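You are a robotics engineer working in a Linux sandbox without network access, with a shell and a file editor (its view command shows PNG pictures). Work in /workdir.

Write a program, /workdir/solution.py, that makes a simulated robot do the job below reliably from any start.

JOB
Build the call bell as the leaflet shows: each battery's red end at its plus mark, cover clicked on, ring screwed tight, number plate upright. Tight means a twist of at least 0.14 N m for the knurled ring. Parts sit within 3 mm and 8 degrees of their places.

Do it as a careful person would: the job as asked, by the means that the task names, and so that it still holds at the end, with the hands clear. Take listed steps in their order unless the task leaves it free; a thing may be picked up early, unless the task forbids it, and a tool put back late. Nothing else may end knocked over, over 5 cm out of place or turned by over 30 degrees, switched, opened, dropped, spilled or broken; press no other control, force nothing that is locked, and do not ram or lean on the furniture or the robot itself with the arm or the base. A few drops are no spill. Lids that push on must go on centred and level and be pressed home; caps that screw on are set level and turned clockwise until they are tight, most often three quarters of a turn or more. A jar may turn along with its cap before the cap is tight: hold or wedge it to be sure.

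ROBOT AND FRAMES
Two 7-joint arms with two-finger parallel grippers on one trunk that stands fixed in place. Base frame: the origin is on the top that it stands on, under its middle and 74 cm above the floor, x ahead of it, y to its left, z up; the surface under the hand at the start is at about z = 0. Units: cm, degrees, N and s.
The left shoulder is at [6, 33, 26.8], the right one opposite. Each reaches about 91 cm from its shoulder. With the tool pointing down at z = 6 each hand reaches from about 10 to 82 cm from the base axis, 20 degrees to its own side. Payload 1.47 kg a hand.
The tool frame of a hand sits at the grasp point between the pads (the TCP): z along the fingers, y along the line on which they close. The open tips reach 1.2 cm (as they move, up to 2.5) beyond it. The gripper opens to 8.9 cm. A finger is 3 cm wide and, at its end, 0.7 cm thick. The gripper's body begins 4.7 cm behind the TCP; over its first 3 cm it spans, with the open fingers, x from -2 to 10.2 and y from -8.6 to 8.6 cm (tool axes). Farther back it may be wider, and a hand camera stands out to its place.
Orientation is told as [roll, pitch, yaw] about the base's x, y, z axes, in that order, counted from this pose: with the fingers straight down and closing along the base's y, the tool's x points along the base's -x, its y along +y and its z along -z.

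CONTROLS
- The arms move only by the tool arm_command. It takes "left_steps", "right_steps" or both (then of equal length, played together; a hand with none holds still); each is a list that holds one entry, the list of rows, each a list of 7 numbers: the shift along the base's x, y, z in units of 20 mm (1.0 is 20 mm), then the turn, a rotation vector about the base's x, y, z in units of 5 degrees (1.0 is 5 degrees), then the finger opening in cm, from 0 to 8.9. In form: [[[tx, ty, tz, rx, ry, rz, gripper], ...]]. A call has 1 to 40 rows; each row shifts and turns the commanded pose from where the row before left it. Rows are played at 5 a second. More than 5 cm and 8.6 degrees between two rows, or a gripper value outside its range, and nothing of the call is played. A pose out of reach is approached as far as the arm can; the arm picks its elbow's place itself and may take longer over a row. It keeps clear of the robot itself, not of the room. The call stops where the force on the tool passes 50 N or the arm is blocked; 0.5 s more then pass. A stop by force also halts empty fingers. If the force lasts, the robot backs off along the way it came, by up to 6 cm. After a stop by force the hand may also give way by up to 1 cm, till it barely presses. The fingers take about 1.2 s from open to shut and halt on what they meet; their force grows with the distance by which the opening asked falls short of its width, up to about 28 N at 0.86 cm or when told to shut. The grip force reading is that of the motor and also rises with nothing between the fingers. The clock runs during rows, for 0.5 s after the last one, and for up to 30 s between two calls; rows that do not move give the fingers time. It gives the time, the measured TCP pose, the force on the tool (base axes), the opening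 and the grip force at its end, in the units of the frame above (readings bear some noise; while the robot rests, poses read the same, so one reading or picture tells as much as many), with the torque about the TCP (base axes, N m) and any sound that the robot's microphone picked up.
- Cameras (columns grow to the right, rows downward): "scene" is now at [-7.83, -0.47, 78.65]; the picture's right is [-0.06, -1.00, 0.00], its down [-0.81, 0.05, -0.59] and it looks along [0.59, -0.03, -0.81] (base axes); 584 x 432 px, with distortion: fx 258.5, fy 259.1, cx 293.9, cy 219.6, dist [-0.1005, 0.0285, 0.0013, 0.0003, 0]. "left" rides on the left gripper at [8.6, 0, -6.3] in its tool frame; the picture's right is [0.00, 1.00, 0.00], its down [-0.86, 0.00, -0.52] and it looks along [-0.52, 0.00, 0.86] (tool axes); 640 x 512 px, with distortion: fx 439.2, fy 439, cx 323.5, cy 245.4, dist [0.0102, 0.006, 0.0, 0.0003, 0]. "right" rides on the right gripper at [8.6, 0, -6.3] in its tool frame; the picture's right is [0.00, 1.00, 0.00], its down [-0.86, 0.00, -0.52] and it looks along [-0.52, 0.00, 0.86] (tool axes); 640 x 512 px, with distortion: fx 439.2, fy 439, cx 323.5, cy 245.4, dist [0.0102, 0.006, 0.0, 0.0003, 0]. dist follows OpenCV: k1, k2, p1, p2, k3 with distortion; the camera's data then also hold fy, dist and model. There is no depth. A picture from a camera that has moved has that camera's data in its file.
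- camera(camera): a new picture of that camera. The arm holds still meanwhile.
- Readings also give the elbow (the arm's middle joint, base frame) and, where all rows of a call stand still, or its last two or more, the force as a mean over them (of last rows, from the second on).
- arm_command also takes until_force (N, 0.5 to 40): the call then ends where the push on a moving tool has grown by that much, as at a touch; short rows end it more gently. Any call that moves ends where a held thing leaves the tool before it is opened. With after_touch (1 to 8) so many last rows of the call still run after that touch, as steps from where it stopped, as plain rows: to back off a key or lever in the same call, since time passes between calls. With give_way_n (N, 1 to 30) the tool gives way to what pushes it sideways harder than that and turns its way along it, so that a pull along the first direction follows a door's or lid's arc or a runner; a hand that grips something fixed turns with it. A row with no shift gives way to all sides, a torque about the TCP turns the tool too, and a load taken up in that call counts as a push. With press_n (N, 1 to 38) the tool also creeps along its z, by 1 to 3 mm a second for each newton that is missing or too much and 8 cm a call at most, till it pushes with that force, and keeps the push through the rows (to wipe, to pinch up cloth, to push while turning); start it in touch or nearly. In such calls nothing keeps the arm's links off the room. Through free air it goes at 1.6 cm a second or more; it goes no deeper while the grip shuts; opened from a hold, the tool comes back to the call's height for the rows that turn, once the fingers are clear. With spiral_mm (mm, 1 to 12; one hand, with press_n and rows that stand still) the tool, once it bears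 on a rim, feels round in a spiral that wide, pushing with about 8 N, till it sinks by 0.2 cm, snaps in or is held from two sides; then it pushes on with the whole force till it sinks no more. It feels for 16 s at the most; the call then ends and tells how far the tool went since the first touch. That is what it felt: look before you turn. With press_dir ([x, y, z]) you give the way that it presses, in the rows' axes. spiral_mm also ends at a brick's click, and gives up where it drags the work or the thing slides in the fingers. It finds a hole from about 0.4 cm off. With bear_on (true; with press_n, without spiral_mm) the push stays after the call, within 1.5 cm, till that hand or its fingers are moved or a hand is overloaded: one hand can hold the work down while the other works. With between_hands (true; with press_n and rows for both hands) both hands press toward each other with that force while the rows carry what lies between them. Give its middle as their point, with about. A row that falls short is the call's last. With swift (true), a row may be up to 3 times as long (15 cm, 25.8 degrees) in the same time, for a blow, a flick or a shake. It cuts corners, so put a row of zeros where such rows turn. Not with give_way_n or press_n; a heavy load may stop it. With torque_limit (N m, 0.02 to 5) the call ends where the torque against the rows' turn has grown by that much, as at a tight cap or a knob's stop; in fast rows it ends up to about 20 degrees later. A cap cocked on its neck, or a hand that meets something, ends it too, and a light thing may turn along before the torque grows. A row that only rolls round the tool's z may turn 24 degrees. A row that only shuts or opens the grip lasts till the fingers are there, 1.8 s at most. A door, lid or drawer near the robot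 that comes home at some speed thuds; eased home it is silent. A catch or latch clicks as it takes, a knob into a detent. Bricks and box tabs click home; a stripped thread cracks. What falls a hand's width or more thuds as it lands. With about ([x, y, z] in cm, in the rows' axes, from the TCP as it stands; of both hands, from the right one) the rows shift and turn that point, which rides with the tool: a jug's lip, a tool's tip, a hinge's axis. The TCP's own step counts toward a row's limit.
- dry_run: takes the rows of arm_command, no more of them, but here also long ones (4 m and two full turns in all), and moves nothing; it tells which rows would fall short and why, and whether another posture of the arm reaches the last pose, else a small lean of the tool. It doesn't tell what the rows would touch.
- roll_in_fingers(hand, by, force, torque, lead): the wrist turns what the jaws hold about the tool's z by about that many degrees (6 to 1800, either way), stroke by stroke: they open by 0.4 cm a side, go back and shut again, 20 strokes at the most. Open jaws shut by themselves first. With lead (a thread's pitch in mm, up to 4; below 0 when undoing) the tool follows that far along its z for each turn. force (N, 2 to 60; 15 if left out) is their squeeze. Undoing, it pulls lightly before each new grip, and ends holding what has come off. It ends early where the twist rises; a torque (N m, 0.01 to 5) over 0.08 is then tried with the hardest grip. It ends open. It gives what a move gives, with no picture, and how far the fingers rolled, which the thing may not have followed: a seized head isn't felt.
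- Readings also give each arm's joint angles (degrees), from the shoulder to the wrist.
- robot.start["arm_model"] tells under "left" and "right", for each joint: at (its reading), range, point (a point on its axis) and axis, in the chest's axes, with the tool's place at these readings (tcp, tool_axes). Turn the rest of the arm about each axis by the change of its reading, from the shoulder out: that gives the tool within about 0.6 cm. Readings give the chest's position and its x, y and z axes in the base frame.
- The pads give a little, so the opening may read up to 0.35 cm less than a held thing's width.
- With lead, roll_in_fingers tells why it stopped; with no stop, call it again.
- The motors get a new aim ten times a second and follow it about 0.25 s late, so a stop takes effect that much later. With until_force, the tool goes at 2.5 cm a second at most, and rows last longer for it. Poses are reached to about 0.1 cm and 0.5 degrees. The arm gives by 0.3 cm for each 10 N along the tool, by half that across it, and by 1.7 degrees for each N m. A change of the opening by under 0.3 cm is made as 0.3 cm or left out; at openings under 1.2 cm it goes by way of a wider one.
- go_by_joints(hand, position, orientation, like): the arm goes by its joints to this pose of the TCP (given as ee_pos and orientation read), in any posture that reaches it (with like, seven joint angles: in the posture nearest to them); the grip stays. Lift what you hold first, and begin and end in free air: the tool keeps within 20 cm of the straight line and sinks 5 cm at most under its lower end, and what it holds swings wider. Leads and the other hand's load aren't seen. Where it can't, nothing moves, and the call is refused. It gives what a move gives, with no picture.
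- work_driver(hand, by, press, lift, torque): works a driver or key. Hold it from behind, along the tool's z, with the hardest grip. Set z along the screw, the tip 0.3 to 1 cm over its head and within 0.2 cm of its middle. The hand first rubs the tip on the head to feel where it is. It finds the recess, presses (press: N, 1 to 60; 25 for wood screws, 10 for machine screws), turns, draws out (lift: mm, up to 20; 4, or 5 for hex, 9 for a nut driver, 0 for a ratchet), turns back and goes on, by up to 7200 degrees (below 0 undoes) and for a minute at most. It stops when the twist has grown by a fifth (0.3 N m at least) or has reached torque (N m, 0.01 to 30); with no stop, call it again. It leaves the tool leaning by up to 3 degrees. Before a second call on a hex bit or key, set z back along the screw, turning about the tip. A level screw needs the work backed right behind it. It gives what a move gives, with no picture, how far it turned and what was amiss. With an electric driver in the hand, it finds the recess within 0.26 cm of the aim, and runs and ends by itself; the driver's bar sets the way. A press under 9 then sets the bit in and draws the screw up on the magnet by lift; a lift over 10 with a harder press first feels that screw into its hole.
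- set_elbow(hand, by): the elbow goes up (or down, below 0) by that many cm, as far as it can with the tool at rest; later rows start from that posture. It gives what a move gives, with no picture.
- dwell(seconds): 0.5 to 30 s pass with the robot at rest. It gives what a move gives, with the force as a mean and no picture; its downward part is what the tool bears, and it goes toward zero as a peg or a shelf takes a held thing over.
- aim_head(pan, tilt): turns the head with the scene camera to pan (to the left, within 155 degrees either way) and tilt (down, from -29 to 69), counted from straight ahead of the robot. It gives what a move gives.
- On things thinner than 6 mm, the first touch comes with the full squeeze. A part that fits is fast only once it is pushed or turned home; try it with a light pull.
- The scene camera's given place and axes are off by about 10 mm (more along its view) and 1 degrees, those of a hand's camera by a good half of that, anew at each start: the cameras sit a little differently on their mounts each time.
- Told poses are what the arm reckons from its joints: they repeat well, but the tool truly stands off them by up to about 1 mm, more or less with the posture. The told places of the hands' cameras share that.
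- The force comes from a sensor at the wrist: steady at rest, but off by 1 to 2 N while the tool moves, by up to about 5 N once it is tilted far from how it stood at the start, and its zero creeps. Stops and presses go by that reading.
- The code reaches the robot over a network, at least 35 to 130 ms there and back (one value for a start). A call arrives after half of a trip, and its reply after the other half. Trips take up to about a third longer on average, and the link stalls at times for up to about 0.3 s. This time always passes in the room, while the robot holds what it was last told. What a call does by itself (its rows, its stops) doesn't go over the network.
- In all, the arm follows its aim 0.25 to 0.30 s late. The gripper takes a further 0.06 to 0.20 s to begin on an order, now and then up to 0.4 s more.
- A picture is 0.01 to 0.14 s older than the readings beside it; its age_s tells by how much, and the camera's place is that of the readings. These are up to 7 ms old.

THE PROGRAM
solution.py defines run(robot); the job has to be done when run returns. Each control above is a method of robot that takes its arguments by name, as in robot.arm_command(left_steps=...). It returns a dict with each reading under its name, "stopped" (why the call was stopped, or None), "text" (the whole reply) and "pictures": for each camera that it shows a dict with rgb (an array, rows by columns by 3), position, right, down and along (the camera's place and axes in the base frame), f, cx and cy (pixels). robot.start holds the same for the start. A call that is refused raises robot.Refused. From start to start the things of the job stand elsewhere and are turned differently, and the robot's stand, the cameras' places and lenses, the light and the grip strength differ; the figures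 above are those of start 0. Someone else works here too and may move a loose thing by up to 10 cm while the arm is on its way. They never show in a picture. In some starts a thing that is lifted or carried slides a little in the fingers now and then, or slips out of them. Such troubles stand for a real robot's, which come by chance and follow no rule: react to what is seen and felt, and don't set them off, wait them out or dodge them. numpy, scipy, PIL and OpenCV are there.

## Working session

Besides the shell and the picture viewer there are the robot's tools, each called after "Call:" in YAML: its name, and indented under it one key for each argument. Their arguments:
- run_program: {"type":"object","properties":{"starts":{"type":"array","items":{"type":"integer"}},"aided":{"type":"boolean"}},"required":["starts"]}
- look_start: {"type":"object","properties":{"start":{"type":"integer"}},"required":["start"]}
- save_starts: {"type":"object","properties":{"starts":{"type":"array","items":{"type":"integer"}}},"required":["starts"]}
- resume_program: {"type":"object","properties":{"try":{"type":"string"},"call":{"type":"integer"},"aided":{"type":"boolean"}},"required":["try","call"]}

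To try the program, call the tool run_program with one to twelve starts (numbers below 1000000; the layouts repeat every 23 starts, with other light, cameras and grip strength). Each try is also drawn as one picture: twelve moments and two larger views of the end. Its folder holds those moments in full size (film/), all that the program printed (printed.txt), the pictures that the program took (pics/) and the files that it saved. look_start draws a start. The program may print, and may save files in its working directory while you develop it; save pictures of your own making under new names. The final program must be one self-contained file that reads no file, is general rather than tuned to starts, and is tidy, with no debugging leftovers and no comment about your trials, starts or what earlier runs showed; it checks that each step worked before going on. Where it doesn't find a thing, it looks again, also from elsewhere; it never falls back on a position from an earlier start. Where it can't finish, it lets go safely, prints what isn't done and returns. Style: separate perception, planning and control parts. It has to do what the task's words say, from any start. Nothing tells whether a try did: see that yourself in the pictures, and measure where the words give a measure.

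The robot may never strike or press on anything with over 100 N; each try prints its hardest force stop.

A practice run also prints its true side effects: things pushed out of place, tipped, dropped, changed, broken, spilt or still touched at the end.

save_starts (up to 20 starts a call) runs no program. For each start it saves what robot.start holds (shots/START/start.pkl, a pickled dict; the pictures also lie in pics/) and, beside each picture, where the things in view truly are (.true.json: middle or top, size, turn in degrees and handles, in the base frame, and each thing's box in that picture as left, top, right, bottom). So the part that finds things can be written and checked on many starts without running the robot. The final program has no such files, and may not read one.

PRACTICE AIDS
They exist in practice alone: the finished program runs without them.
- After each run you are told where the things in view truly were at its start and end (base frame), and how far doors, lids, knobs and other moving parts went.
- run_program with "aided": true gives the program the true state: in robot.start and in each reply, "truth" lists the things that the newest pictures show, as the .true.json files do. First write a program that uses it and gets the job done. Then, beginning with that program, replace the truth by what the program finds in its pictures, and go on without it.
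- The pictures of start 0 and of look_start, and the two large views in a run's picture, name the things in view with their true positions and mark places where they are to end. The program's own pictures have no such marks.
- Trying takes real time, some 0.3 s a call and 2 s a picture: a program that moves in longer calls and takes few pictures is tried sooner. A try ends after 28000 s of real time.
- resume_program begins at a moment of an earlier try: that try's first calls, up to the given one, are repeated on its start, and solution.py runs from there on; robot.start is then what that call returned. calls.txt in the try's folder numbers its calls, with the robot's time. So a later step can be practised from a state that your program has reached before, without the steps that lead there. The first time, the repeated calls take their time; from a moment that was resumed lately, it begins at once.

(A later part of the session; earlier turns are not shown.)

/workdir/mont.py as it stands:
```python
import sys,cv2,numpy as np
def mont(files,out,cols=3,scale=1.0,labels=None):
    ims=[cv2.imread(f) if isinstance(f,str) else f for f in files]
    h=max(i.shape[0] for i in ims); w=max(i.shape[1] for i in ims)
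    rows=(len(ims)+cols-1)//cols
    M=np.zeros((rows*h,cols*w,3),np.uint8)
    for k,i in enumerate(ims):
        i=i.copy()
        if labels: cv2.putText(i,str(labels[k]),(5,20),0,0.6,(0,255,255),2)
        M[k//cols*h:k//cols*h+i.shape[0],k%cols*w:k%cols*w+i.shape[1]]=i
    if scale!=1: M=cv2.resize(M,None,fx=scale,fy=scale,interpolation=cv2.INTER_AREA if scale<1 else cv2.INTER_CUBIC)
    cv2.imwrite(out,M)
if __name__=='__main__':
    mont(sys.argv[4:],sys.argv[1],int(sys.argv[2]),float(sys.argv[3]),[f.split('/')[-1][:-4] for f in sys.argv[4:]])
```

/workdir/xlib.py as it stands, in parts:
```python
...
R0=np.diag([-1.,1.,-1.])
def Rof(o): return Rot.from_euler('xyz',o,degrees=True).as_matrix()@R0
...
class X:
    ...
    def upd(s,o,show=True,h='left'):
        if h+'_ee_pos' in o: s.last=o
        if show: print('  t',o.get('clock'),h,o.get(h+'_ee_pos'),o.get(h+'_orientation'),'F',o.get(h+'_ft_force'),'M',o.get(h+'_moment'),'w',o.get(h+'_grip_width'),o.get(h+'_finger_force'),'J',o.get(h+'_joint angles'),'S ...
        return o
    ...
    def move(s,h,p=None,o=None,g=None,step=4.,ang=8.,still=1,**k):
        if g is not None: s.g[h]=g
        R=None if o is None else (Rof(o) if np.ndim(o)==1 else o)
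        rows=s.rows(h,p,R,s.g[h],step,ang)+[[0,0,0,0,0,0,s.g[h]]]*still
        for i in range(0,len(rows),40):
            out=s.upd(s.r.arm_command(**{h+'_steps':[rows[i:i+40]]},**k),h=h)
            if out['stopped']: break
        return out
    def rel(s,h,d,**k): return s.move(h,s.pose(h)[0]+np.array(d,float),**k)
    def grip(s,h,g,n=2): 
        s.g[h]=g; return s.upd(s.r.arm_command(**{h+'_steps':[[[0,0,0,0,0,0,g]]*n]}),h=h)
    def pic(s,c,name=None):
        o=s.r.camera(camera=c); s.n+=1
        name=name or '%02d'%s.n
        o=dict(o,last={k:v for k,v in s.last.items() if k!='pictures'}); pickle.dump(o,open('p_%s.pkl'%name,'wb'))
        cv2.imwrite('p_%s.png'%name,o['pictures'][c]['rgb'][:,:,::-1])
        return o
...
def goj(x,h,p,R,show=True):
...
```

View /workdir/v/a.png

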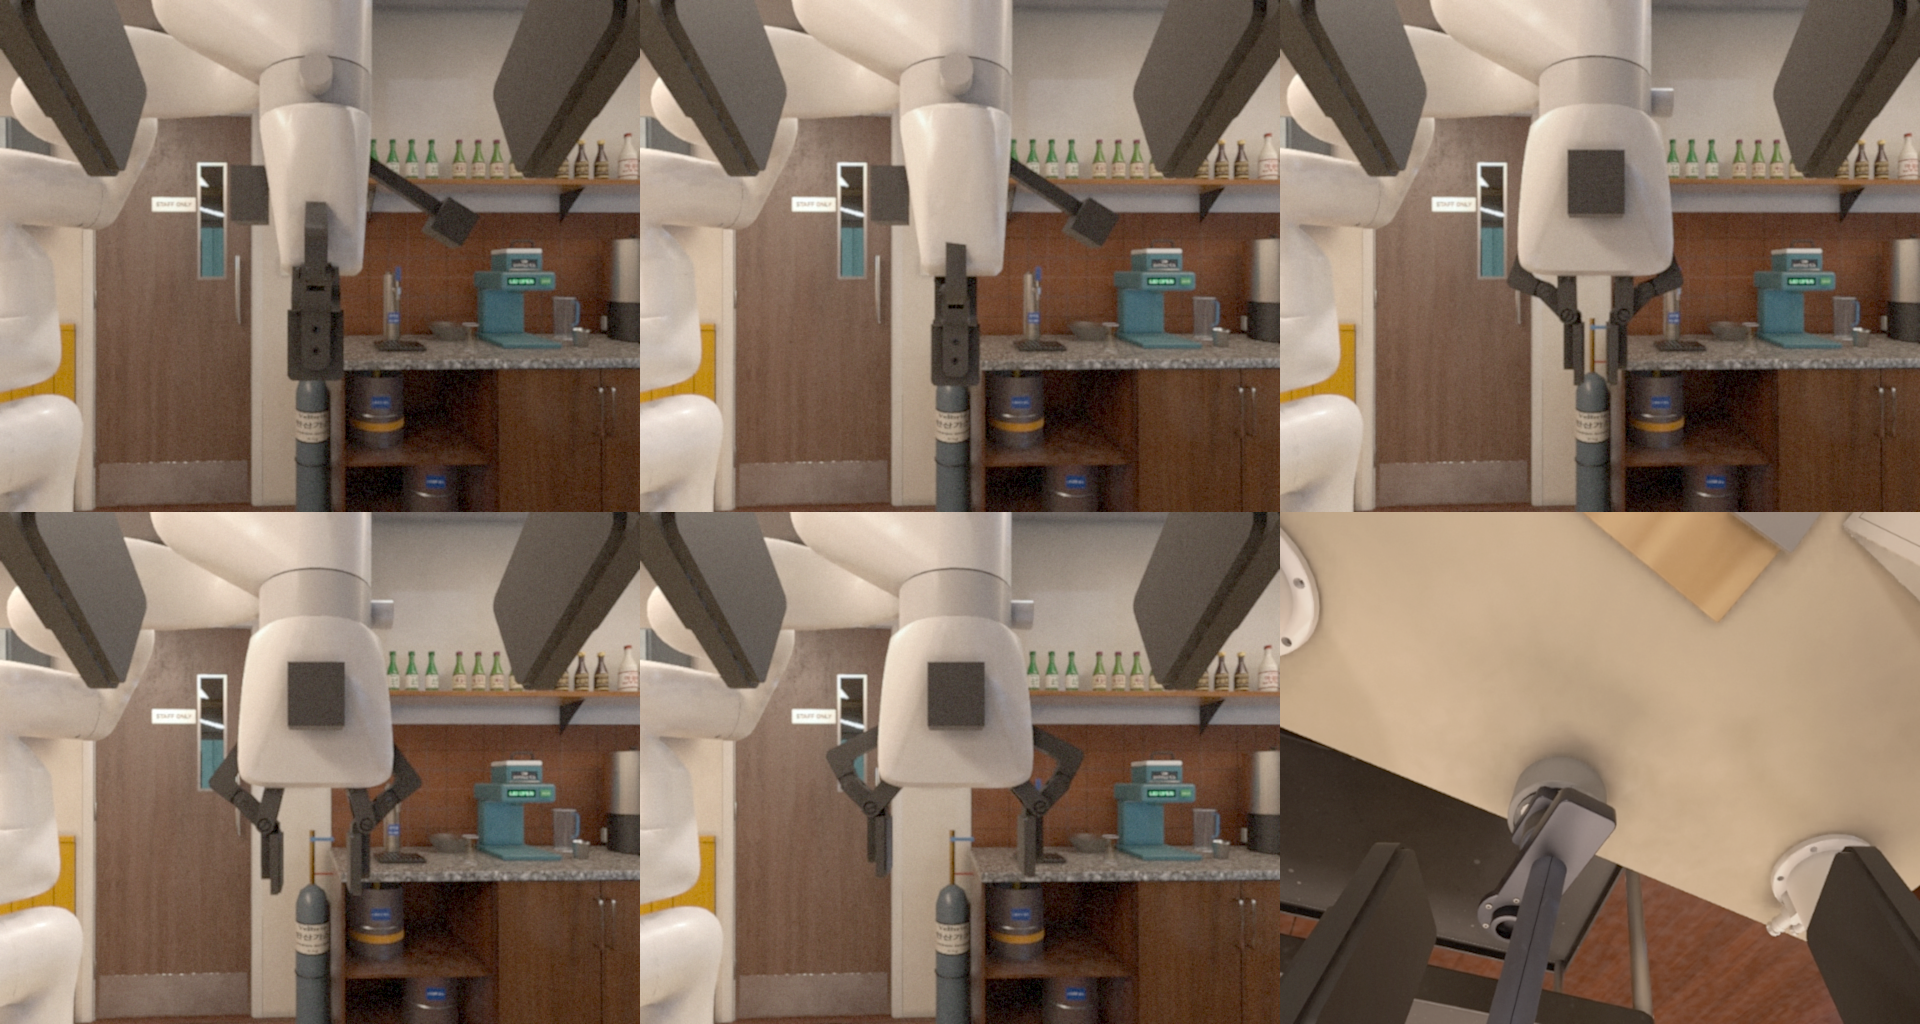

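View /workdir/v/b.png

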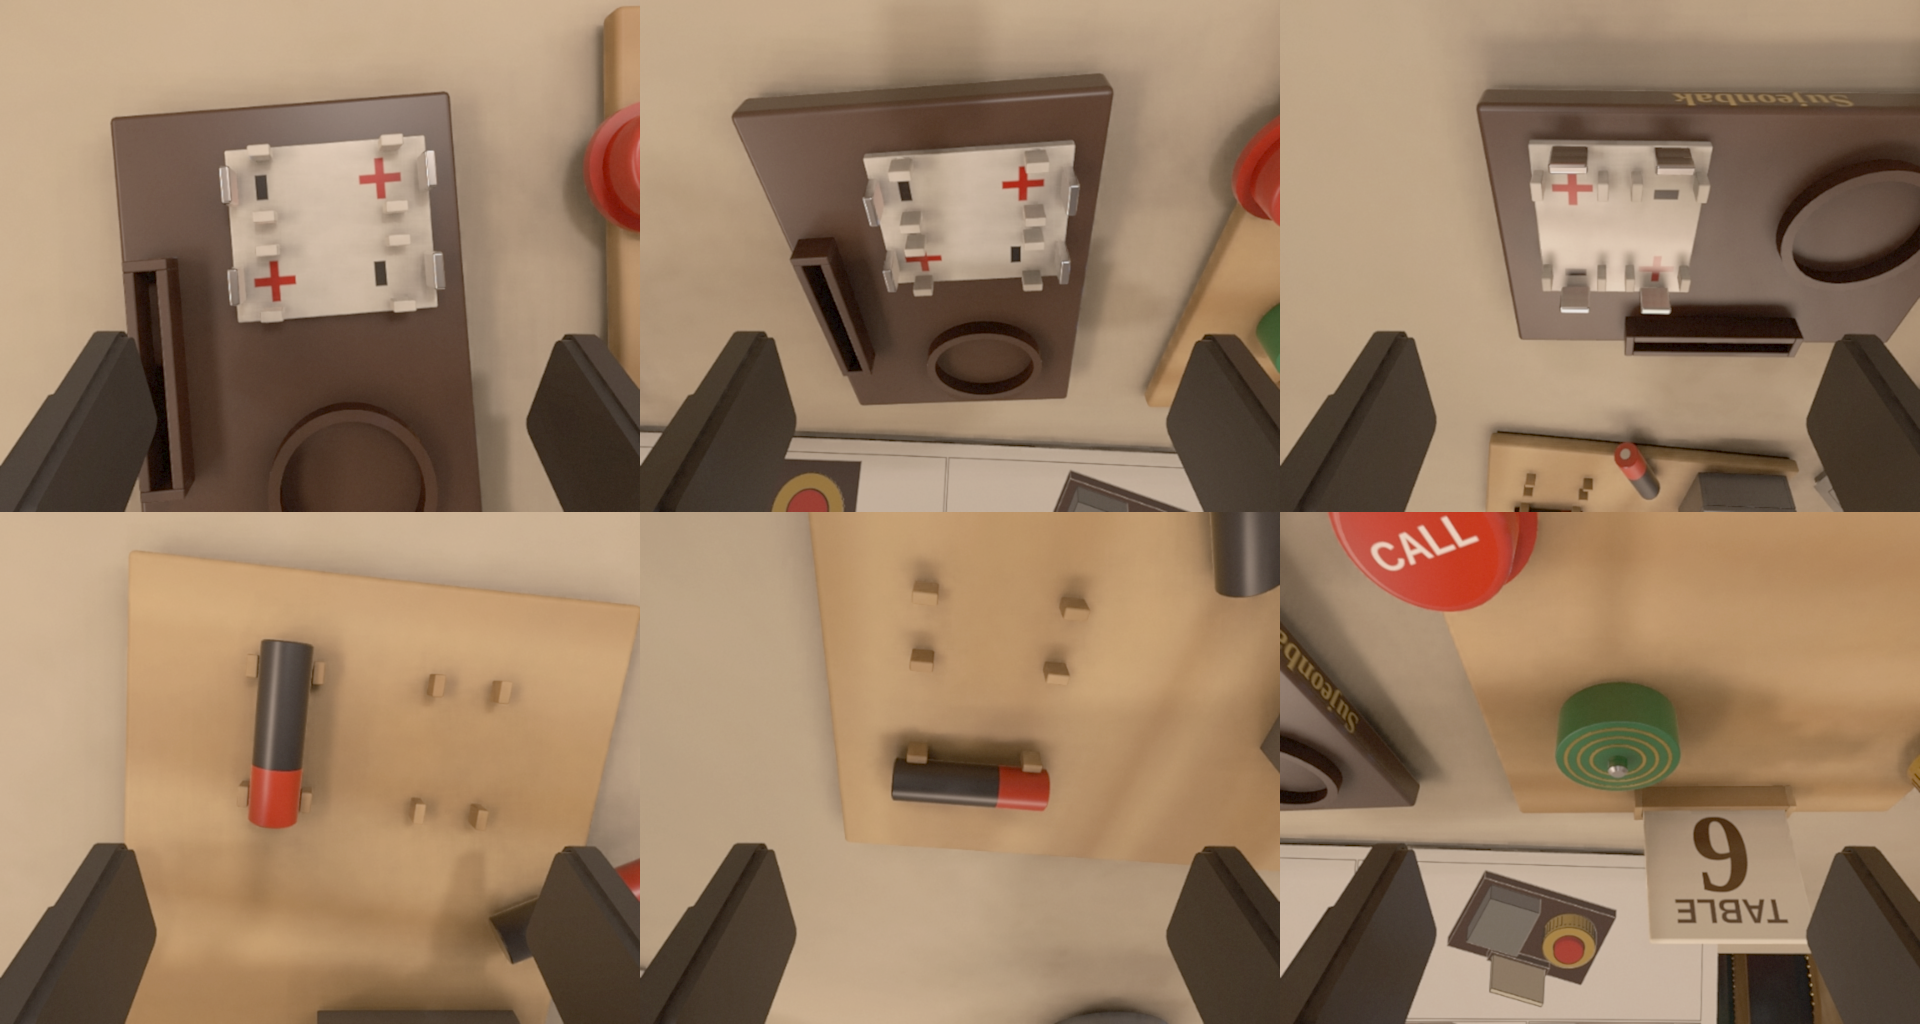

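```bash
cd /workdir; cat >> xlib.py <<'E'
def tip(w): return -3.0+np.sqrt(5.5**2-((w-1.9)/2)**2)
def Rz(a): return Rot.from_euler('z',a,degrees=True).as_matrix()
def Ry(a): return Rot.from_euler('y',a,degrees=True).as_matrix()
def tool(yaw,el=0): return Rz(yaw)@Ry(el)@R0
def truth(x,name):
    return [t for t in x.r.camera(camera='scene')['truth'] if t['name']==name]
def ptruth(x,h,*names):
    o=x.pic(h)
    for t in o['truth']:
        if any(n in t['name'] for n in names): print('   TRUE',t['name'],t['centre'],t['yaw'],t['tilt'],t['foot_top_z'])
def exact(x,h,p,R):
    x.move(h,p,R,step=2)
    x.move(h,p,R,step=2)
FC=np.array([55.175,5.635,0]);FY=94.87
def F(v): return FC+Rz(FY)@np.array(v,float)
E
cat > e1.py <<'E'
def run(robot):
    x=X(robot); h='left'
    x.rel('right',[0,0,12])
    goj(x,'right',[28,-36,38],Rof([0,0,90]))
    def batpose(c,yaw,w):
        R=tool(yaw,25); toward=Rz(yaw)@[-1,0,0]
        corner=np.array(c)-.5*toward-[0,0,.58]
        return corner-R@[-1.55,0,tip(w)],R
    # yaw = direction pointing away from the camera
    for c,ya,slot,ys in [([29.3,11.15,1.7],-96,[5.06,-1.2,2.3],FY-90+360),([38.1,6.1,1.7],25+180,[2.36,-1.2,2.3],FY-90)]:
        p,R=batpose(c,ya,1.4)
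        x.g[h]=2.6
        goj(x,h,p+[0,0,8],R); x.grip(h,2.6); x.pic(h)
        x.move(h,p+[0,0,1.5],R); x.move(h,p,R,step=.3,until_force=5)
        x.grip(h,0); x.pic(h)
        x.rel(h,[0,0,6]); ptruth(x,h,'bell battery')
        p,R=batpose(F(slot),ys,1.4)
        goj(x,h,p+[0,0,7],R)
        exact(x,h,p+[0,0,2.5],R); ptruth(x,h,'bell battery','foot')
        x.move(h,p+[0,0,-.1],R,step=.1,until_force=4);ptruth(x,h,'bell battery','foot')
        x.rel(h,[0,0,-.5],step=.05,until_force=12);ptruth(x,h,'bell battery','foot')
        x.grip(h,1.9); x.rel(h,[0,0,6]); ptruth(x,h,'bell battery','foot')
    x.grip(h,8.9);x.rel(h,[0,0,3]); ptruth(x,h,'bell battery','foot')
E
python3 - <<'E'
s=open('/workdir/xlib.py').read()
s=s.replace("'J',o.get(h+'_joint angles'),","").replace("if not l.startswith(('left_','right_','clock','chest','head'))","if not l.startswith(('left_','right_','clock','chest','head','left joints','right joints'))").replace("[l for l in o['text']","[l[:160] for l in o['text']").replace("o['stopped'] or '', ","")
open('/workdir/xlib.py','w').write(s)
E
cat kin0.py xlib.py e1.py > solution.py
```

```text
(no output)
```

Call:
run_program:
  starts: [0]
  aided: true

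```text
start 0: the program ran to its end; ended at 71 s after 45 calls; force stops 0; side effects: none; picture: runs/008_start0/film.png
truly, at the start (base frame, cm): call bell foot middle [55.2, 5.6, 1.4], turned 95.0 degrees; bell battery middle [38.1, 6.1, 1.7], turned -65.0 degrees; bell battery middle [29.3, 11.2, 1.7], turned 174.0 degrees; radio module middle [69.4, 4.3, 2.1], turned -167.0 degrees; bell button middle [65.6, 11.3, 1.8], turned 20.0 degrees; table number plate middle [73.5, -0.6, 4.0], turned -178.0 degrees; battery cover middle [33.6, -0.7, 2.1], turned -89.0 degrees; knurled ring middle [82.7, 3.6, 1.9], turned 12.0 degrees; call bell leaflet middle [54.4, -17.6, 13.3], turned 176.0 degrees; battery board middle [31.3, 5.9, 0.9], turned 174.0 degrees; bell parts board middle [73.3, 6.9, 1.0], turned -178.0 degrees
truly, at the end (base frame, cm): call bell foot middle [55.2, 5.6, 1.4], turned 95.0 degrees; bell battery middle [56.2, 8.1, 2.8], turned 95.0 degrees; bell battery middle [55.9, 10.8, 2.7], turned -85.0 degrees; radio module middle [69.4, 4.3, 2.1], turned -167.0 degrees; bell button middle [65.6, 11.3, 1.8], turned 20.0 degrees; table number plate middle [73.5, -0.6, 4.0], turned -178.0 degrees; battery cover middle [33.6, -0.7, 2.1], turned -89.0 degrees; knurled ring middle [82.7, 3.6, 1.9], turned 12.0 degrees; bell parts board middle [73.3, 6.9, 1.0], turned -178.0 degrees; call bell leaflet middle [54.4, -17.6, 13.3], turned 176.0 degrees; battery board middle [31.3, 5.9, 0.9], turned 175.0 degrees
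0.3, -0.2, 0.3] M [0.0, -0.02, 0.01] w 2.55 0.0  []
  t 45.5 left [38.0, 6.05, 4.08] [-0.1, 25.0, -155.4] F [0.0, 0.2, 0.4] M [-0.05, 0.02, 0.0] w 2.55 0.2  []
  t 47.1 left [38.0, 6.05, 4.08] [-0.1, 25.0, -155.4] F [0.0, 0.1, 0.5] M [-0.05, 0.0, 0.0] w 1.35 27.8  []
  t 48.5 left [37.96, 6.07, 10.09] [-0.1, 25.0, -155.4] F [-0.1, -0.1, -0.3] M [0.0, -0.02, 0.01] w 1.35 28.0  []
   TRUE bell battery [38.0, 6.1, 7.7] -65.0 0 [7.0, 8.4]
   TRUE bell battery [55.9, 10.8, 2.7] -85.0 0 [2.0, 3.4]
  t 54.7 left [56.35, 8.09, 11.6] [-0.1, 25.0, 4.7] F [-0.7, 0.0, -0.2] M [0.01, -0.1, -0.02] w 1.35 28.1  []
  t 56.2 left [56.28, 8.1, 7.16] [-0.2, 25.0, 4.7] F [-0.3, 0.1, -0.1] M [0.0, -0.05, -0.01] w 1.35 28.0  []
  t 57.2 left [56.33, 8.09, 7.1] [0.4, 25.0, 5.0] F [-0.4, -0.2, -0.2] M [0.04, -0.05, -0.04] w 1.35 27.9  []
   TRUE call bell foot [55.2, 5.6, 1.4] 95.0 0 [0.0, 2.7]
   TRUE bell battery [56.3, 8.1, 4.7] 95.0 0 [4.0, 5.4]
   TRUE bell battery [55.9, 10.8, 2.7] -85.0 0 [2.0, 3.4]
  t 61.3 left [56.35, 8.05, 5.73] [0.4, 25.0, 5.0] F [-0.5, 0.0, 0.1] M [0.01, -0.08, -0.02] w 1.35 27.9 STOP ["stopped in row 16 (left hand): the force on the tool changed by as much as was asked; the commanded pose now lies on the row's line, as far along as the tool go"]
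   TRUE call bell foot [55.2, 5.6, 1.4] 95.0 0 [0.0, 2.7]
   TRUE bell battery [56.3, 8.1, 3.3] 95.0 1 [2.6, 4.1]
   TRUE bell battery [55.9, 10.8, 2.7] -85.0 0 [2.0, 3.4]
  t 64.3 left [56.27, 8.12, 5.18] [0.5, 25.2, 5.0] F [-2.9, 0.0, 0.9] M [0.01, -0.02, -0.01] w 1.35 28.1  []
   TRUE call bell foot [55.2, 5.6, 1.4] 95.0 0 [0.0, 2.7]
   TRUE bell battery [56.2, 8.1, 2.8] 95.0 7 [1.8, 3.8]
   TRUE bell battery [55.9, 10.8, 2.7] -85.0 0 [2.0, 3.4]
  t 65.7 left [56.35, 8.11, 5.29] [0.1, 24.8, 5.1] F [-0.3, 0.0, 0.3] M [0.02, -0.05, -0.02] w 1.89 0.0  []
  t 67.0 left [56.3, 8.1, 11.27] [0.2, 25.0, 5.2] F [-0.6, 0.1, 0.3] M [0.0, -0.1, -0.01] w 1.89 0.1  []
   TRUE call bell foot [55.2, 5.6, 1.4] 95.0 0 [0.0, 2.7]
   TRUE bell battery [56.2, 8.1, 2.8] 95.0 7 [1.8, 3.8]
   TRUE bell battery [55.9, 10.8, 2.7] -85.0 0 [2.0, 3.4]
  t 69.2 left [56.31, 8.1, 11.23] [0.2, 25.0, 5.2] F [-0.6, 0.0, 0.3] M [0.01, -0.1, -0.02] w 8.88 0.1  []
  t 70.4 left [56.34, 8.1, 14.31] [0.2, 25.0, 5.2] F [-0.5, -0.3, -0.1] M [0.05, -0.06, -0.04] w 8.88 0.1  []
   TRUE call bell foot [55.2, 5.6, 1.4] 95.0 0 [0.0, 2.7]
   TRUE bell battery [56.2, 8.1, 2.8] 95.0 7 [1.8, 3.8]
   TRUE bell battery [55.9, 10.8, 2.7] -85.0 0 [2.0, 3.4]
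```

```bash
cd /workdir; R=runs/008_start0; grep -v 'foot' $R/printed.txt | head -26 | cut -c1-135; ls $R/p_*.png | wc -l; python3 mont.py v/a.png 3 1 $R/p_02.png $R/p_03.png $R/p_04.png $R/p_06.png $R/p_11.png $R/p_15.png
```

```text
  t 1.4 right [45.41, -8.73, 38.77] [0.0, 0.0, 0.0] F [0.0, -0.1, 0.0] M [0.01, 0.0, 0.0] w 8.88 0.0  []
  t 6.7 right [27.95, -35.97, 38.0] [-0.2, 0.0, 89.9] F [0.1, -0.1, 0.3] M [0.01, 0.03, 0.01] w 8.88 0.0  []
  t 13.5 left [29.29, 11.03, 12.03] [0.2, 25.0, -96.1] F [-0.1, 0.1, 0.4] M [-0.03, 0.0, -0.02] w 8.88 0.0  []
  t 15.6 left [29.29, 11.04, 12.02] [0.2, 25.0, -96.2] F [-0.1, 0.0, 0.2] M [-0.02, 0.0, -0.02] w 2.55 0.0  []
  t 17.0 left [29.27, 11.06, 5.52] [-0.3, 24.9, -95.9] F [0.0, 0.3, 0.1] M [-0.05, 0.0, -0.02] w 2.55 0.0  []
  t 18.8 left [29.27, 10.89, 4.05] [0.3, 24.9, -95.6] F [-0.3, 0.0, 0.2] M [-0.02, -0.03, -0.03] w 2.55 0.0  []
  t 20.2 left [29.27, 10.88, 4.05] [0.3, 24.9, -95.6] F [-0.3, -0.1, 0.3] M [-0.01, -0.04, -0.04] w 1.35 27.5  []
  t 21.6 left [29.31, 10.92, 10.07] [-0.1, 25.1, -95.9] F [-0.2, -0.2, -0.2] M [0.03, -0.02, -0.03] w 1.35 28.5  []
   TRUE bell battery [38.0, 6.1, 1.7] -65.0 0 [1.0, 2.4]
   TRUE bell battery [29.3, 11.2, 7.7] 174.0 0 [7.0, 8.4]
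REFUSED [56.08992489 10.79128755 11.63567563] [-3.97569335e-16  2.50000000e+01  4.87000000e+00] [  20.   41.    0.   76.   10.   86. -1
  t 25.5 left [56.01, 10.73, 7.13] [0.4, 25.2, 4.6] F [-0.5, -0.2, 0.2] M [0.03, -0.1, -0.02] w 1.35 27.5  []
  t 26.6 left [56.09, 10.87, 7.14] [-0.3, 24.8, 4.8] F [-0.6, -0.1, 0.0] M [0.02, -0.1, -0.02] w 1.35 27.6  []
   TRUE bell battery [38.0, 6.1, 1.7] -65.0 0 [1.0, 2.4]
   TRUE bell battery [55.9, 10.8, 4.8] -85.0 0 [4.1, 5.5]
  t 31.6 left [56.14, 10.82, 5.32] [-0.2, 24.8, 4.8] F [0.0, -0.1, 0.3] M [0.02, -0.04, -0.02] w 1.35 28.2 STOP ["stopped in row 21 (le
   TRUE bell battery [38.0, 6.1, 1.7] -65.0 0 [1.0, 2.4]
   TRUE bell battery [55.9, 10.8, 3.0] -85.0 0 [2.3, 3.7]
  t 34.6 left [56.19, 10.83, 5.09] [-0.3, 24.8, 4.8] F [-1.0, 0.0, 5.0] M [0.02, -0.07, -0.02] w 1.35 28.1  []
   TRUE bell battery [38.0, 6.1, 1.7] -65.0 0 [1.0, 2.4]
   TRUE bell battery [55.9, 10.8, 2.7] -85.0 0 [2.0, 3.4]
  t 36.4 left [56.18, 10.83, 5.08] [-0.2, 24.8, 4.8] F [-0.4, -0.1, 0.1] M [0.01, -0.06, -0.02] w 1.89 0.1  []
  t 37.6 left [56.11, 10.79, 10.89] [-0.2, 24.7, 4.8] F [-0.4, 0.0, -0.1] M [0.01, -0.05, -0.02] w 1.89 0.1  []
   TRUE bell battery [38.0, 6.1, 1.7] -65.0 0 [1.0, 2.4]
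   TRUE bell battery [55.9, 10.8, 2.7] -85.0 0 [2.0, 3.4]
  t 41.0 left [37.91, 6.0, 12.05] [0.0, 25.0, -155.0] F [-0.1, -0.1, 0.2] M [0.0, 0.0, 0.01] w 1.89 0.1  []
15
```

View /workdir/v/a.png

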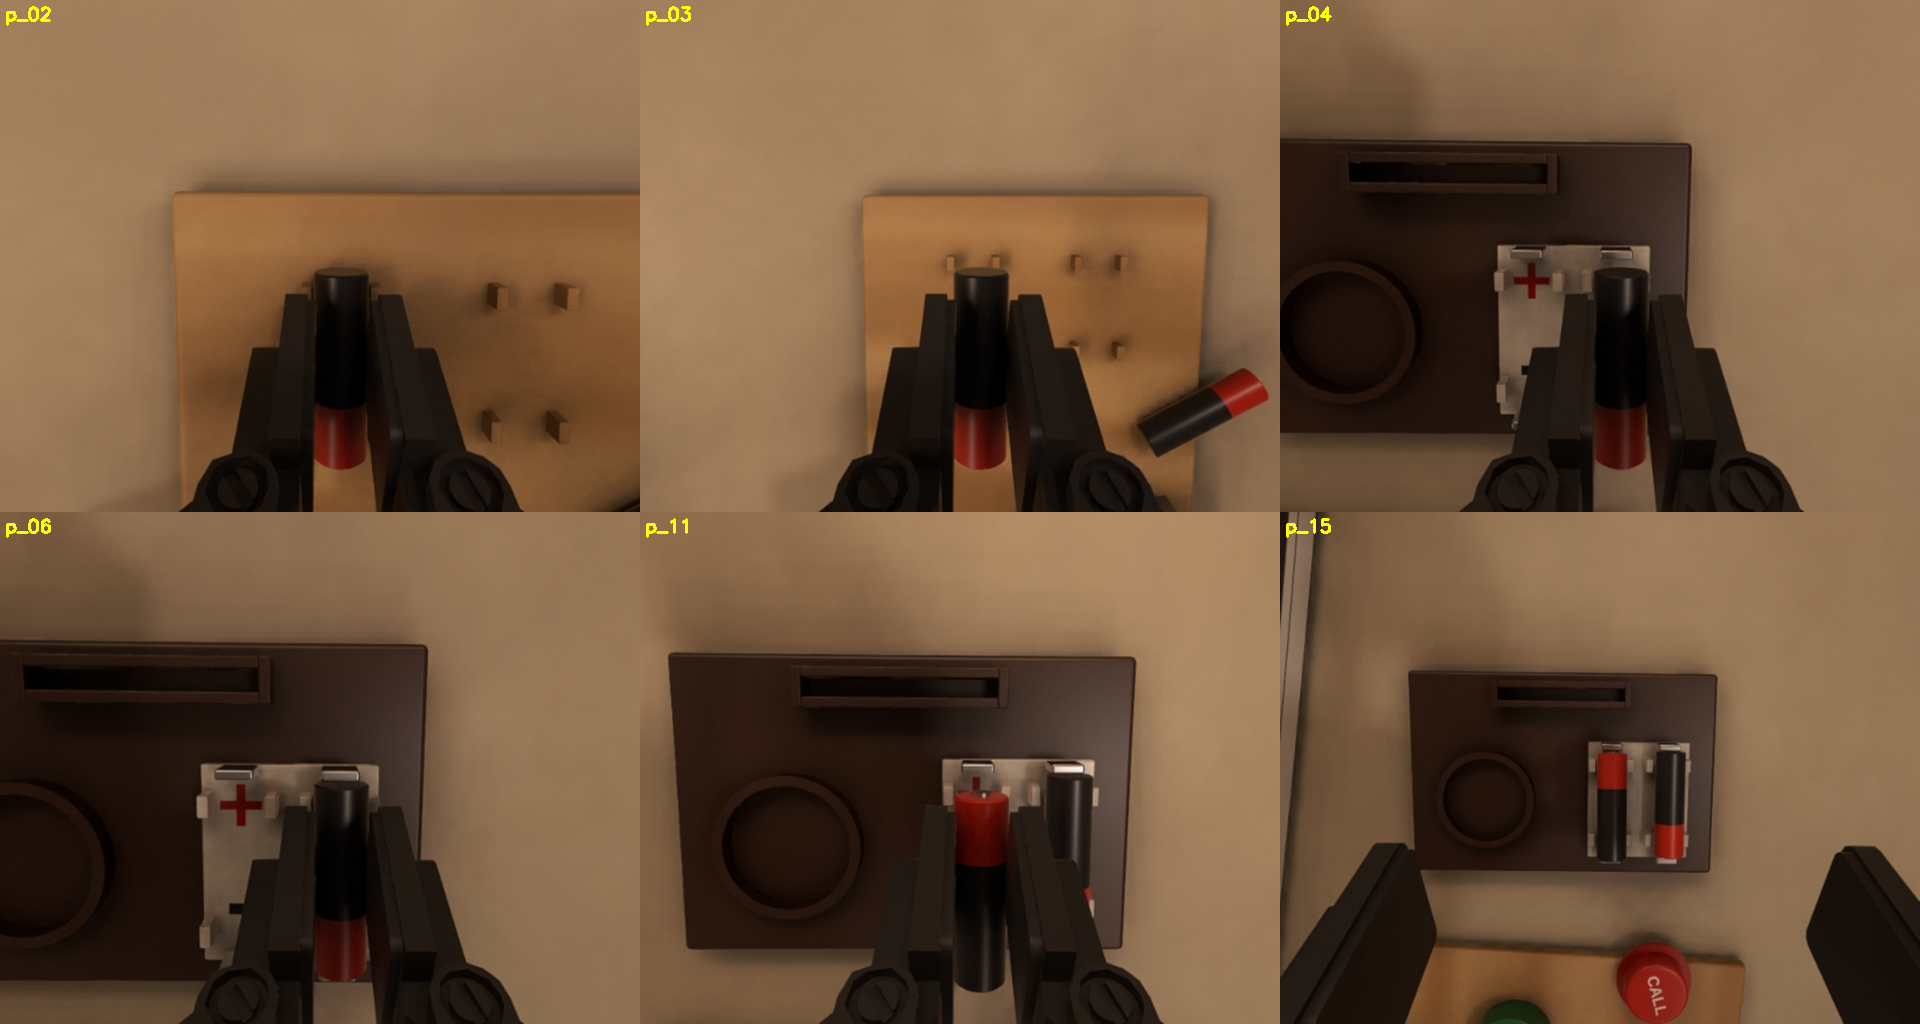

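```bash
cd /workdir; sed -n 14,22p runs/008_start0/calls.txt; cat > e1.py <<'E'
def run(robot):
    x=X(robot); h='left'; x.g[h]=0
    for i in range(8):
        o=x.rel(h,[0,0,-.12],step=.06,until_force=30,still=2)
        if i%2: ptruth(x,h,'bell battery')
        if o['left_ft_force'][2]>25: break
    x.grip(h,1.9); x.rel(h,[0,0,6]); ptruth(x,h,'bell battery','foot')
E
cat kin0.py xlib.py e1.py > solution.py
```

```text
14 26.7 s camera
15 31.6 s arm_command
16 31.7 s camera
17 34.6 s arm_command
18 34.7 s camera
19 36.4 s arm_command
20 37.6 s arm_command
21 37.8 s camera
22 41.0 s go_by_joints
```

Call:
resume_program:
  try: "runs/008_start0"
  call: 19
  aided: true

```text
start 0: the program ran to its end; ended at 54 s after 15 calls; force stops 0; side effects: none; picture: runs/009_start0/film.png
truly, at the start (base frame, cm): call bell foot middle [55.2, 5.6, 1.4], turned 95.0 degrees; bell battery middle [38.1, 6.1, 1.7], turned -65.0 degrees; bell battery middle [29.3, 11.2, 1.7], turned 174.0 degrees; radio module middle [69.4, 4.3, 2.1], turned -167.0 degrees; bell button middle [65.6, 11.3, 1.8], turned 20.0 degrees; table number plate middle [73.5, -0.6, 4.0], turned -178.0 degrees; battery cover middle [33.6, -0.7, 2.1], turned -89.0 degrees; knurled ring middle [82.7, 3.6, 1.9], turned 12.0 degrees; call bell leaflet middle [54.4, -17.6, 13.3], turned 176.0 degrees; battery board middle [31.3, 5.9, 0.9], turned 174.0 degrees; bell parts board middle [73.3, 6.9, 1.0], turned -178.0 degrees
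truly, at the end (base frame, cm): call bell foot middle [55.2, 5.6, 1.4], turned 95.0 degrees; bell battery middle [38.0, 6.1, 1.7], turned -65.0 degrees; bell battery middle [56.0, 10.8, 2.4], turned -85.0 degrees; radio module middle [69.4, 4.3, 2.1], turned -167.0 degrees; bell button middle [65.6, 11.3, 1.8], turned 20.0 degrees; table number plate middle [73.5, -0.6, 4.0], turned -178.0 degrees; battery cover middle [33.6, -0.7, 2.1], turned -89.0 degrees; knurled ring middle [82.7, 3.6, 1.9], turned 12.0 degrees; bell parts board middle [73.3, 6.9, 1.0], turned -178.0 degrees; battery board middle [31.3, 5.9, 0.9], turned 175.0 degrees; call bell leaflet middle [54.4, -17.6, 13.3], turned 176.0 degrees
  t 38.5 left [56.18, 10.8, 5.02] [0.0, 24.8, 5.0] F [-0.8, -0.1, 5.3] M [0.02, -0.06, -0.04] w 1.35 28.0  []
  t 40.1 left [56.21, 10.81, 4.92] [0.0, 24.8, 5.0] F [-1.0, 0.0, 6.5] M [0.02, -0.04, -0.02] w 1.35 27.7  []
   TRUE bell battery [38.0, 6.1, 1.7] -65.0 0 [1.0, 2.4]
   TRUE bell battery [55.9, 10.8, 2.6] -85.0 1 [1.9, 3.3]
  t 41.9 left [56.23, 10.8, 4.8] [0.0, 24.8, 5.0] F [-0.9, 0.1, 6.4] M [0.01, -0.03, -0.01] w 1.35 27.6  []
  t 43.5 left [56.22, 10.8, 4.72] [0.0, 24.8, 5.0] F [-1.3, 0.2, 6.8] M [0.01, -0.03, -0.01] w 1.35 27.8  []
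   TRUE bell battery [38.0, 6.1, 1.7] -65.0 0 [1.0, 2.4]
   TRUE bell battery [56.0, 10.8, 2.4] -85.0 1 [1.7, 3.1]
  t 45.3 left [56.22, 10.8, 4.72] [0.0, 24.7, 5.0] F [-3.2, 0.5, 9.8] M [0.03, -0.07, -0.01] w 1.35 27.6  []
  t 46.9 left [56.23, 10.8, 4.71] [0.0, 24.8, 5.0] F [-4.0, 0.6, 11.9] M [0.05, -0.04, -0.02] w 1.35 28.8  []
   TRUE bell battery [38.0, 6.1, 1.7] -65.0 0 [1.0, 2.4]
   TRUE bell battery [56.0, 10.8, 2.4] -85.0 0 [1.7, 3.1]
  t 48.7 left [56.23, 10.8, 4.71] [0.0, 24.7, 5.0] F [-1.9, 0.2, 12.8] M [0.03, 0.03, 0.0] w 1.35 28.1  []
  t 50.4 left [56.23, 10.8, 4.71] [0.0, 24.7, 5.0] F [-4.1, 0.6, 16.9] M [0.04, 0.05, -0.01] w 1.35 28.1  []
   TRUE bell battery [38.0, 6.1, 1.7] -65.0 0 [1.0, 2.4]
   TRUE bell battery [56.0, 10.8, 2.4] -85.0 0 [1.7, 3.1]
  t 52.2 left [56.24, 10.8, 4.7] [0.1, 24.9, 5.0] F [-0.5, -0.1, 0.0] M [0.02, -0.07, -0.02] w 1.89 0.0  []
  t 53.6 left [56.1, 10.88, 9.82] [0.1, 24.8, 5.1] F [-0.3, -0.1, -0.1] M [0.03, -0.03, -0.03] w 1.89 0.1  []
   TRUE call bell foot [55.2, 5.6, 1.4] 95.0 0 [0.0, 2.7]
   TRUE bell battery [38.0, 6.1, 1.7] -65.0 0 [1.0, 2.4]
   TRUE bell battery [56.0, 10.8, 2.4] -85.0 0 [1.7, 3.1]
```

```bash
cd /workdir; tail -2 runs/008_start0/calls.txt; cat > e1.py <<'E'
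def push(x,h,n,d=.15,fmax=30,names=()):
    for i in range(n):
        o=x.rel(h,[0,0,-d],step=.08,until_force=30,still=2)
        if o['left_ft_force'][2]>fmax: break
    ptruth(x,h,*names)
def run(robot):
    x=X(robot); h='left'
    x.grip(h,0)
    R=tool(FY-90)
    for sx in (5.06,2.36):
        x.move(h,F([sx,-1.2,7.5]),R); x.rel(h,[0,0,-2],step=.2,until_force=3)
        x.upd(robot.arm_command(left_steps=[[[0,0,0,0,0,0,0]]*15],press_n=20))
        x.rel(h,[0,0,3]); ptruth(x,h,'bell battery')
    # cover
    x.grip(h,7.2)
    c=np.array([33.6,-.7,0]); R=tool(-179)
    x.rel(h,[0,0,8])
    goj(x,h,c+[0,0,14],R); x.pic(h)
    x.move(h,c+[0,0,6.5],R); x.move(h,c+[0,0,1.6+tip(6.4)],R,step=.5,until_force=5)
    x.grip(h,0); x.pic(h); x.rel(h,[0,0,8]); ptruth(x,h,'cover')
    R=tool(FY+90)
    goj(x,h,F([3.71,-1.2,13]),R)
    exact(x,h,F([3.71,-1.2,6.8]),R); ptruth(x,h,'cover')
    x.rel(h,[0,0,-3.5],step=.1,until_force=3); ptruth(x,h,'cover')
    push(x,h,14,names=['cover','foot'])
    x.grip(h,7.5); x.rel(h,[0,0,8]); ptruth(x,h,'cover','foot')
E
cat kin0.py xlib.py e1.py > solution.py
```

```text
43 70.4 s arm_command
44 70.5 s camera
```

Call:
resume_program:
  try: "runs/008_start0"
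  call: 44
  aided: true

```text
start 0: the program ran to its end; ended at 142 s after 45 calls; force stops 0; side effects: none; picture: runs/010_start0/film.png
truly, at the start (base frame, cm): call bell foot middle [55.2, 5.6, 1.4], turned 95.0 degrees; bell battery middle [38.1, 6.1, 1.7], turned -65.0 degrees; bell battery middle [29.3, 11.2, 1.7], turned 174.0 degrees; radio module middle [69.4, 4.3, 2.1], turned -167.0 degrees; bell button middle [65.6, 11.3, 1.8], turned 20.0 degrees; table number plate middle [73.5, -0.6, 4.0], turned -178.0 degrees; battery cover middle [33.6, -0.7, 2.1], turned -89.0 degrees; knurled ring middle [82.7, 3.6, 1.9], turned 12.0 degrees; call bell leaflet middle [54.4, -17.6, 13.3], turned 176.0 degrees; battery board middle [31.3, 5.9, 0.9], turned 174.0 degrees; bell parts board middle [73.3, 6.9, 1.0], turned -178.0 degrees
truly, at the end (base frame, cm): call bell foot middle [55.2, 5.6, 1.4], turned 95.0 degrees; bell button middle [65.6, 11.3, 1.8], turned 20.0 degrees; table number plate middle [73.5, -0.6, 4.0], turned -178.0 degrees; battery cover middle [56.1, 9.4, 2.5], turned -85.0 degrees; knurled ring middle [82.7, 3.6, 1.9], turned 12.0 degrees; bell parts board middle [73.3, 6.9, 1.0], turned -178.0 degrees; call bell leaflet middle [54.4, -17.6, 13.3], turned 176.0 degrees; battery board middle [31.3, 5.9, 0.9], turned 175.0 degrees
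-175.3] F [-0.6, -0.1, 0.0] M [0.01, -0.09, -0.01] w 5.61 27.6  []
   TRUE battery cover [56.0, 9.4, 5.3] -85.0 0 [4.2, 6.4]
  t 117.8 left [56.03, 9.38, 4.09] [0.1, 0.0, -175.3] F [-0.2, -0.1, 0.4] M [0.0, -0.04, -0.01] w 5.61 28.1 STOP ["stopped in row 29 (left hand): the force on the tool changed by as much as was asked; the commanded pose now lies on the row's line, as far along as the tool go"]
   TRUE battery cover [56.0, 9.4, 2.6] -85.0 0 [1.5, 3.7]
  t 119.3 left [56.06, 9.37, 4.08] [0.1, 0.1, -175.3] F [0.1, -0.1, 2.3] M [-0.02, -0.06, -0.01] w 5.61 27.5  []
  t 120.9 left [56.08, 9.37, 4.07] [0.1, 0.1, -175.3] F [-0.9, 0.4, 4.5] M [-0.02, -0.05, -0.01] w 5.61 26.9  []
  t 122.4 left [56.08, 9.37, 4.07] [0.1, 0.2, -175.3] F [-1.3, 0.9, 7.4] M [0.0, -0.03, -0.01] w 5.61 27.9  []
  t 123.8 left [56.08, 9.38, 4.08] [0.1, 0.2, -175.3] F [-2.0, 1.5, 9.4] M [0.01, 0.01, -0.01] w 5.61 27.6  []
  t 125.2 left [56.09, 9.38, 4.08] [0.1, 0.2, -175.3] F [-4.3, 2.5, 13.4] M [0.02, 0.04, -0.02] w 5.61 27.1  []
  t 126.7 left [56.1, 9.37, 4.07] [0.1, 0.2, -175.3] F [-5.5, 2.8, 15.4] M [0.06, 0.06, -0.01] w 5.61 27.1  []
  t 128.2 left [56.1, 9.37, 4.07] [0.1, 0.2, -175.3] F [-6.4, 3.5, 17.4] M [0.03, 0.1, -0.03] w 5.61 27.2  []
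  t 129.6 left [56.11, 9.36, 4.06] [0.1, 0.2, -175.3] F [-8.7, 4.3, 21.2] M [0.09, 0.13, -0.03] w 5.61 27.7  []
  t 131.0 left [56.11, 9.36, 4.06] [0.1, 0.2, -175.3] F [-9.7, 4.9, 23.1] M [0.1, 0.15, -0.03] w 5.61 27.8  []
  t 132.4 left [56.08, 9.4, 3.95] [0.0, 0.1, -175.2] F [-10.8, 5.6, 24.0] M [0.15, 0.15, -0.01] w 5.61 27.5  ['heard: snap']
  t 133.8 left [56.1, 9.39, 3.92] [0.0, 0.2, -175.3] F [-11.1, 5.5, 26.5] M [0.21, 0.18, -0.01] w 5.61 28.0  []
  t 135.3 left [56.16, 9.38, 3.82] [-0.1, 0.1, -175.2] F [-11.4, 5.5, 26.5] M [0.17, 0.11, -0.01] w 5.61 27.7  []
  t 136.7 left [56.22, 9.39, 3.68] [-0.1, 0.0, -175.3] F [-10.9, 5.3, 26.6] M [0.2, 0.13, -0.02] w 5.61 27.3  []
  t 138.2 left [56.25, 9.38, 3.62] [0.0, 0.2, -175.3] F [-10.1, 5.4, 27.1] M [0.17, 0.09, -0.04] w 5.61 27.2  []
   TRUE call bell foot [55.2, 5.6, 1.3] 95.0 0 [0.0, 2.7]
   TRUE battery cover [56.1, 9.4, 2.5] -85.0 0 [1.4, 3.6]
  t 140.6 left [56.18, 9.41, 3.59] [0.0, 0.2, -175.2] F [-0.1, -0.2, 0.4] M [0.01, -0.02, -0.01] w 7.53 0.1  []
  t 141.8 left [56.04, 9.4, 10.16] [-0.1, -0.3, -175.2] F [-0.5, -0.2, 0.4] M [0.02, -0.08, -0.01] w 7.53 0.0  []
   TRUE call bell foot [55.2, 5.6, 1.4] 95.0 0 [0.0, 2.7]
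   TRUE battery cover [56.1, 9.4, 2.5] -85.0 0 [1.4, 3.6]
```

```bash
cd /workdir; R=runs/010_start0; head -32 $R/printed.txt | cut -c1-260 | grep -v foot; ls $R/p_*.png | wc -l; python3 mont.py v/a.png 3 1 $R/p_02.png $R/p_03.png $R/p_04.png $R/p_06.png $R/p_08.png $R/p_09.png
```

```text
  t 73.1 left [56.37, 8.12, 14.26] [0.2, 25.0, 5.1] F [-0.4, -0.3, 0.0] M [0.04, -0.05, -0.04] w 0.0 22.2  []
  t 74.8 left [55.83, 10.79, 7.44] [-0.2, 0.0, 5.0] F [-0.1, 0.1, 0.4] M [-0.02, -0.02, -0.01] w 0.0 21.9  []
  t 77.5 left [55.89, 10.71, 5.83] [-0.2, 0.0, 5.0] F [0.1, 0.0, 0.8] M [-0.01, -0.01, -0.01] w 0.0 22.0 STOP ["stopped in row 10 (left hand): the force on the tool changed by as much as was asked; the commanded pose now lies on the row's line, as far along as
  t 81.1 left [56.0, 10.62, 5.47] [-0.3, -0.1, 4.9] F [-8.7, 3.0, 20.0] M [0.13, 0.15, -0.03] w 0.0 21.4  []
  t 82.2 left [55.86, 10.72, 7.42] [-0.2, 0.0, 5.0] F [-0.3, 0.0, 0.4] M [-0.01, -0.04, -0.01] w 0.0 22.1  []
   TRUE bell battery [56.2, 8.1, 2.8] 95.0 7 [1.8, 3.8]
   TRUE bell battery [56.0, 10.7, 2.4] -85.0 3 [1.7, 3.1]
  t 83.3 left [56.21, 8.06, 7.49] [0.3, -0.1, 4.6] F [-0.2, -0.1, 0.2] M [0.0, -0.03, -0.01] w 0.0 22.1  []
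  t 85.9 left [56.24, 8.13, 5.98] [0.3, -0.1, 4.7] F [-0.3, 0.0, 0.8] M [0.0, -0.01, -0.01] w 0.0 22.6 STOP ["stopped in row 10 (left hand): the force on the tool changed by as much as was asked; the commanded pose now lies on the row's line, as far along as t
  t 89.6 left [56.4, 8.01, 5.47] [0.1, -0.1, 4.6] F [-6.8, 2.9, 19.8] M [0.07, 0.26, -0.02] w 0.0 22.2  []
  t 90.6 left [56.18, 8.1, 7.22] [0.2, 0.0, 4.7] F [-0.3, 0.1, 0.2] M [-0.02, -0.04, -0.01] w 0.0 22.3  []
   TRUE bell battery [56.2, 8.0, 2.4] 94.0 3 [1.7, 3.1]
   TRUE bell battery [56.0, 10.7, 2.4] -85.0 3 [1.7, 3.1]
  t 92.8 left [56.16, 8.12, 7.17] [0.2, 0.1, 4.7] F [-0.3, 0.1, 0.2] M [-0.02, -0.05, -0.02] w 7.17 0.1  []
  t 94.1 left [56.16, 8.11, 15.25] [0.2, 0.0, 4.7] F [-0.2, -0.1, 0.1] M [0.0, -0.03, -0.01] w 7.17 0.0  []
  t 98.9 left [33.59, -0.75, 14.0] [-0.1, 0.1, -179.2] F [-0.3, 0.0, 0.1] M [-0.01, -0.04, -0.01] w 7.17 0.1  []
  t 100.3 left [33.64, -0.63, 6.53] [0.2, -0.2, -178.7] F [-0.7, 0.1, 0.5] M [-0.04, -0.11, -0.01] w 7.17 0.1  []
  t 102.4 left [33.55, -0.65, 3.56] [0.2, 0.3, -179.2] F [-0.5, 0.0, 0.5] M [-0.01, -0.07, -0.02] w 7.17 0.1  []
  t 104.0 left [33.55, -0.65, 3.57] [0.2, 0.3, -179.2] F [-0.3, 0.0, 0.7] M [-0.04, -0.04, -0.01] w 5.61 27.3  []
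  t 105.4 left [33.52, -0.72, 11.56] [0.0, 0.2, -179.2] F [-0.3, 0.0, 0.2] M [-0.01, -0.05, -0.01] w 5.61 27.2  []
   TRUE battery cover [33.5, -0.7, 10.1] -89.0 0 [9.0, 11.2]
  t 107.8 left [56.0, 9.33, 12.97] [-0.1, 0.2, -175.0] F [-0.3, 0.1, 0.0] M [-0.03, -0.04, -0.01] w 5.61 27.0  []
  t 110.2 left [56.13, 9.6, 6.89] [0.1, 0.0, -175.3] F [-0.2, -0.1, 0.0] M [0.0, -0.04, -0.01] w 5.61 27.6  []
  t 111.3 left [56.0, 9.37, 6.76] [0.1, 0.0, -175.3] F [-0.6, -0.1, 0.0] M [0.01, -0.09, -0.01] w 5.61 27.6  []
   TRUE battery cover [56.0, 9.4, 5.3] -85.0 0 [4.2, 6.4]
  t 117.8 left [56.03, 9.38, 4.09] [0.1, 0.0, -175.3] F [-0.2, -0.1, 0.4] M [0.0, -0.04, -0.01] w 5.61 28.1 STOP ["stopped in row 29 (left hand): the force on the tool changed by as much as was asked; the commanded pose now lies on the row's line, as far along
   TRUE battery cover [56.0, 9.4, 2.6] -85.0 0 [1.5, 3.7]
  t 119.3 left [56.06, 9.37, 4.08] [0.1, 0.1, -175.3] F [0.1, -0.1, 2.3] M [-0.02, -0.06, -0.01] w 5.61 27.5  []
  t 120.9 left [56.08, 9.37, 4.07] [0.1, 0.1, -175.3] F [-0.9, 0.4, 4.5] M [-0.02, -0.05, -0.01] w 5.61 26.9  []
  t 122.4 left [56.08, 9.37, 4.07] [0.1, 0.2, -175.3] F [-1.3, 0.9, 7.4] M [0.0, -0.03, -0.01] w 5.61 27.9  []
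  t 123.8 left [56.08, 9.38, 4.08] [0.1, 0.2, -175.3] F [-2.0, 1.5, 9.4] M [0.01, 0.01, -0.01] w 5.61 27.6  []
  t 125.2 left [56.09, 9.38, 4.08] [0.1, 0.2, -175.3] F [-4.3, 2.5, 13.4] M [0.02, 0.04, -0.02] w 5.61 27.1  []
9
```

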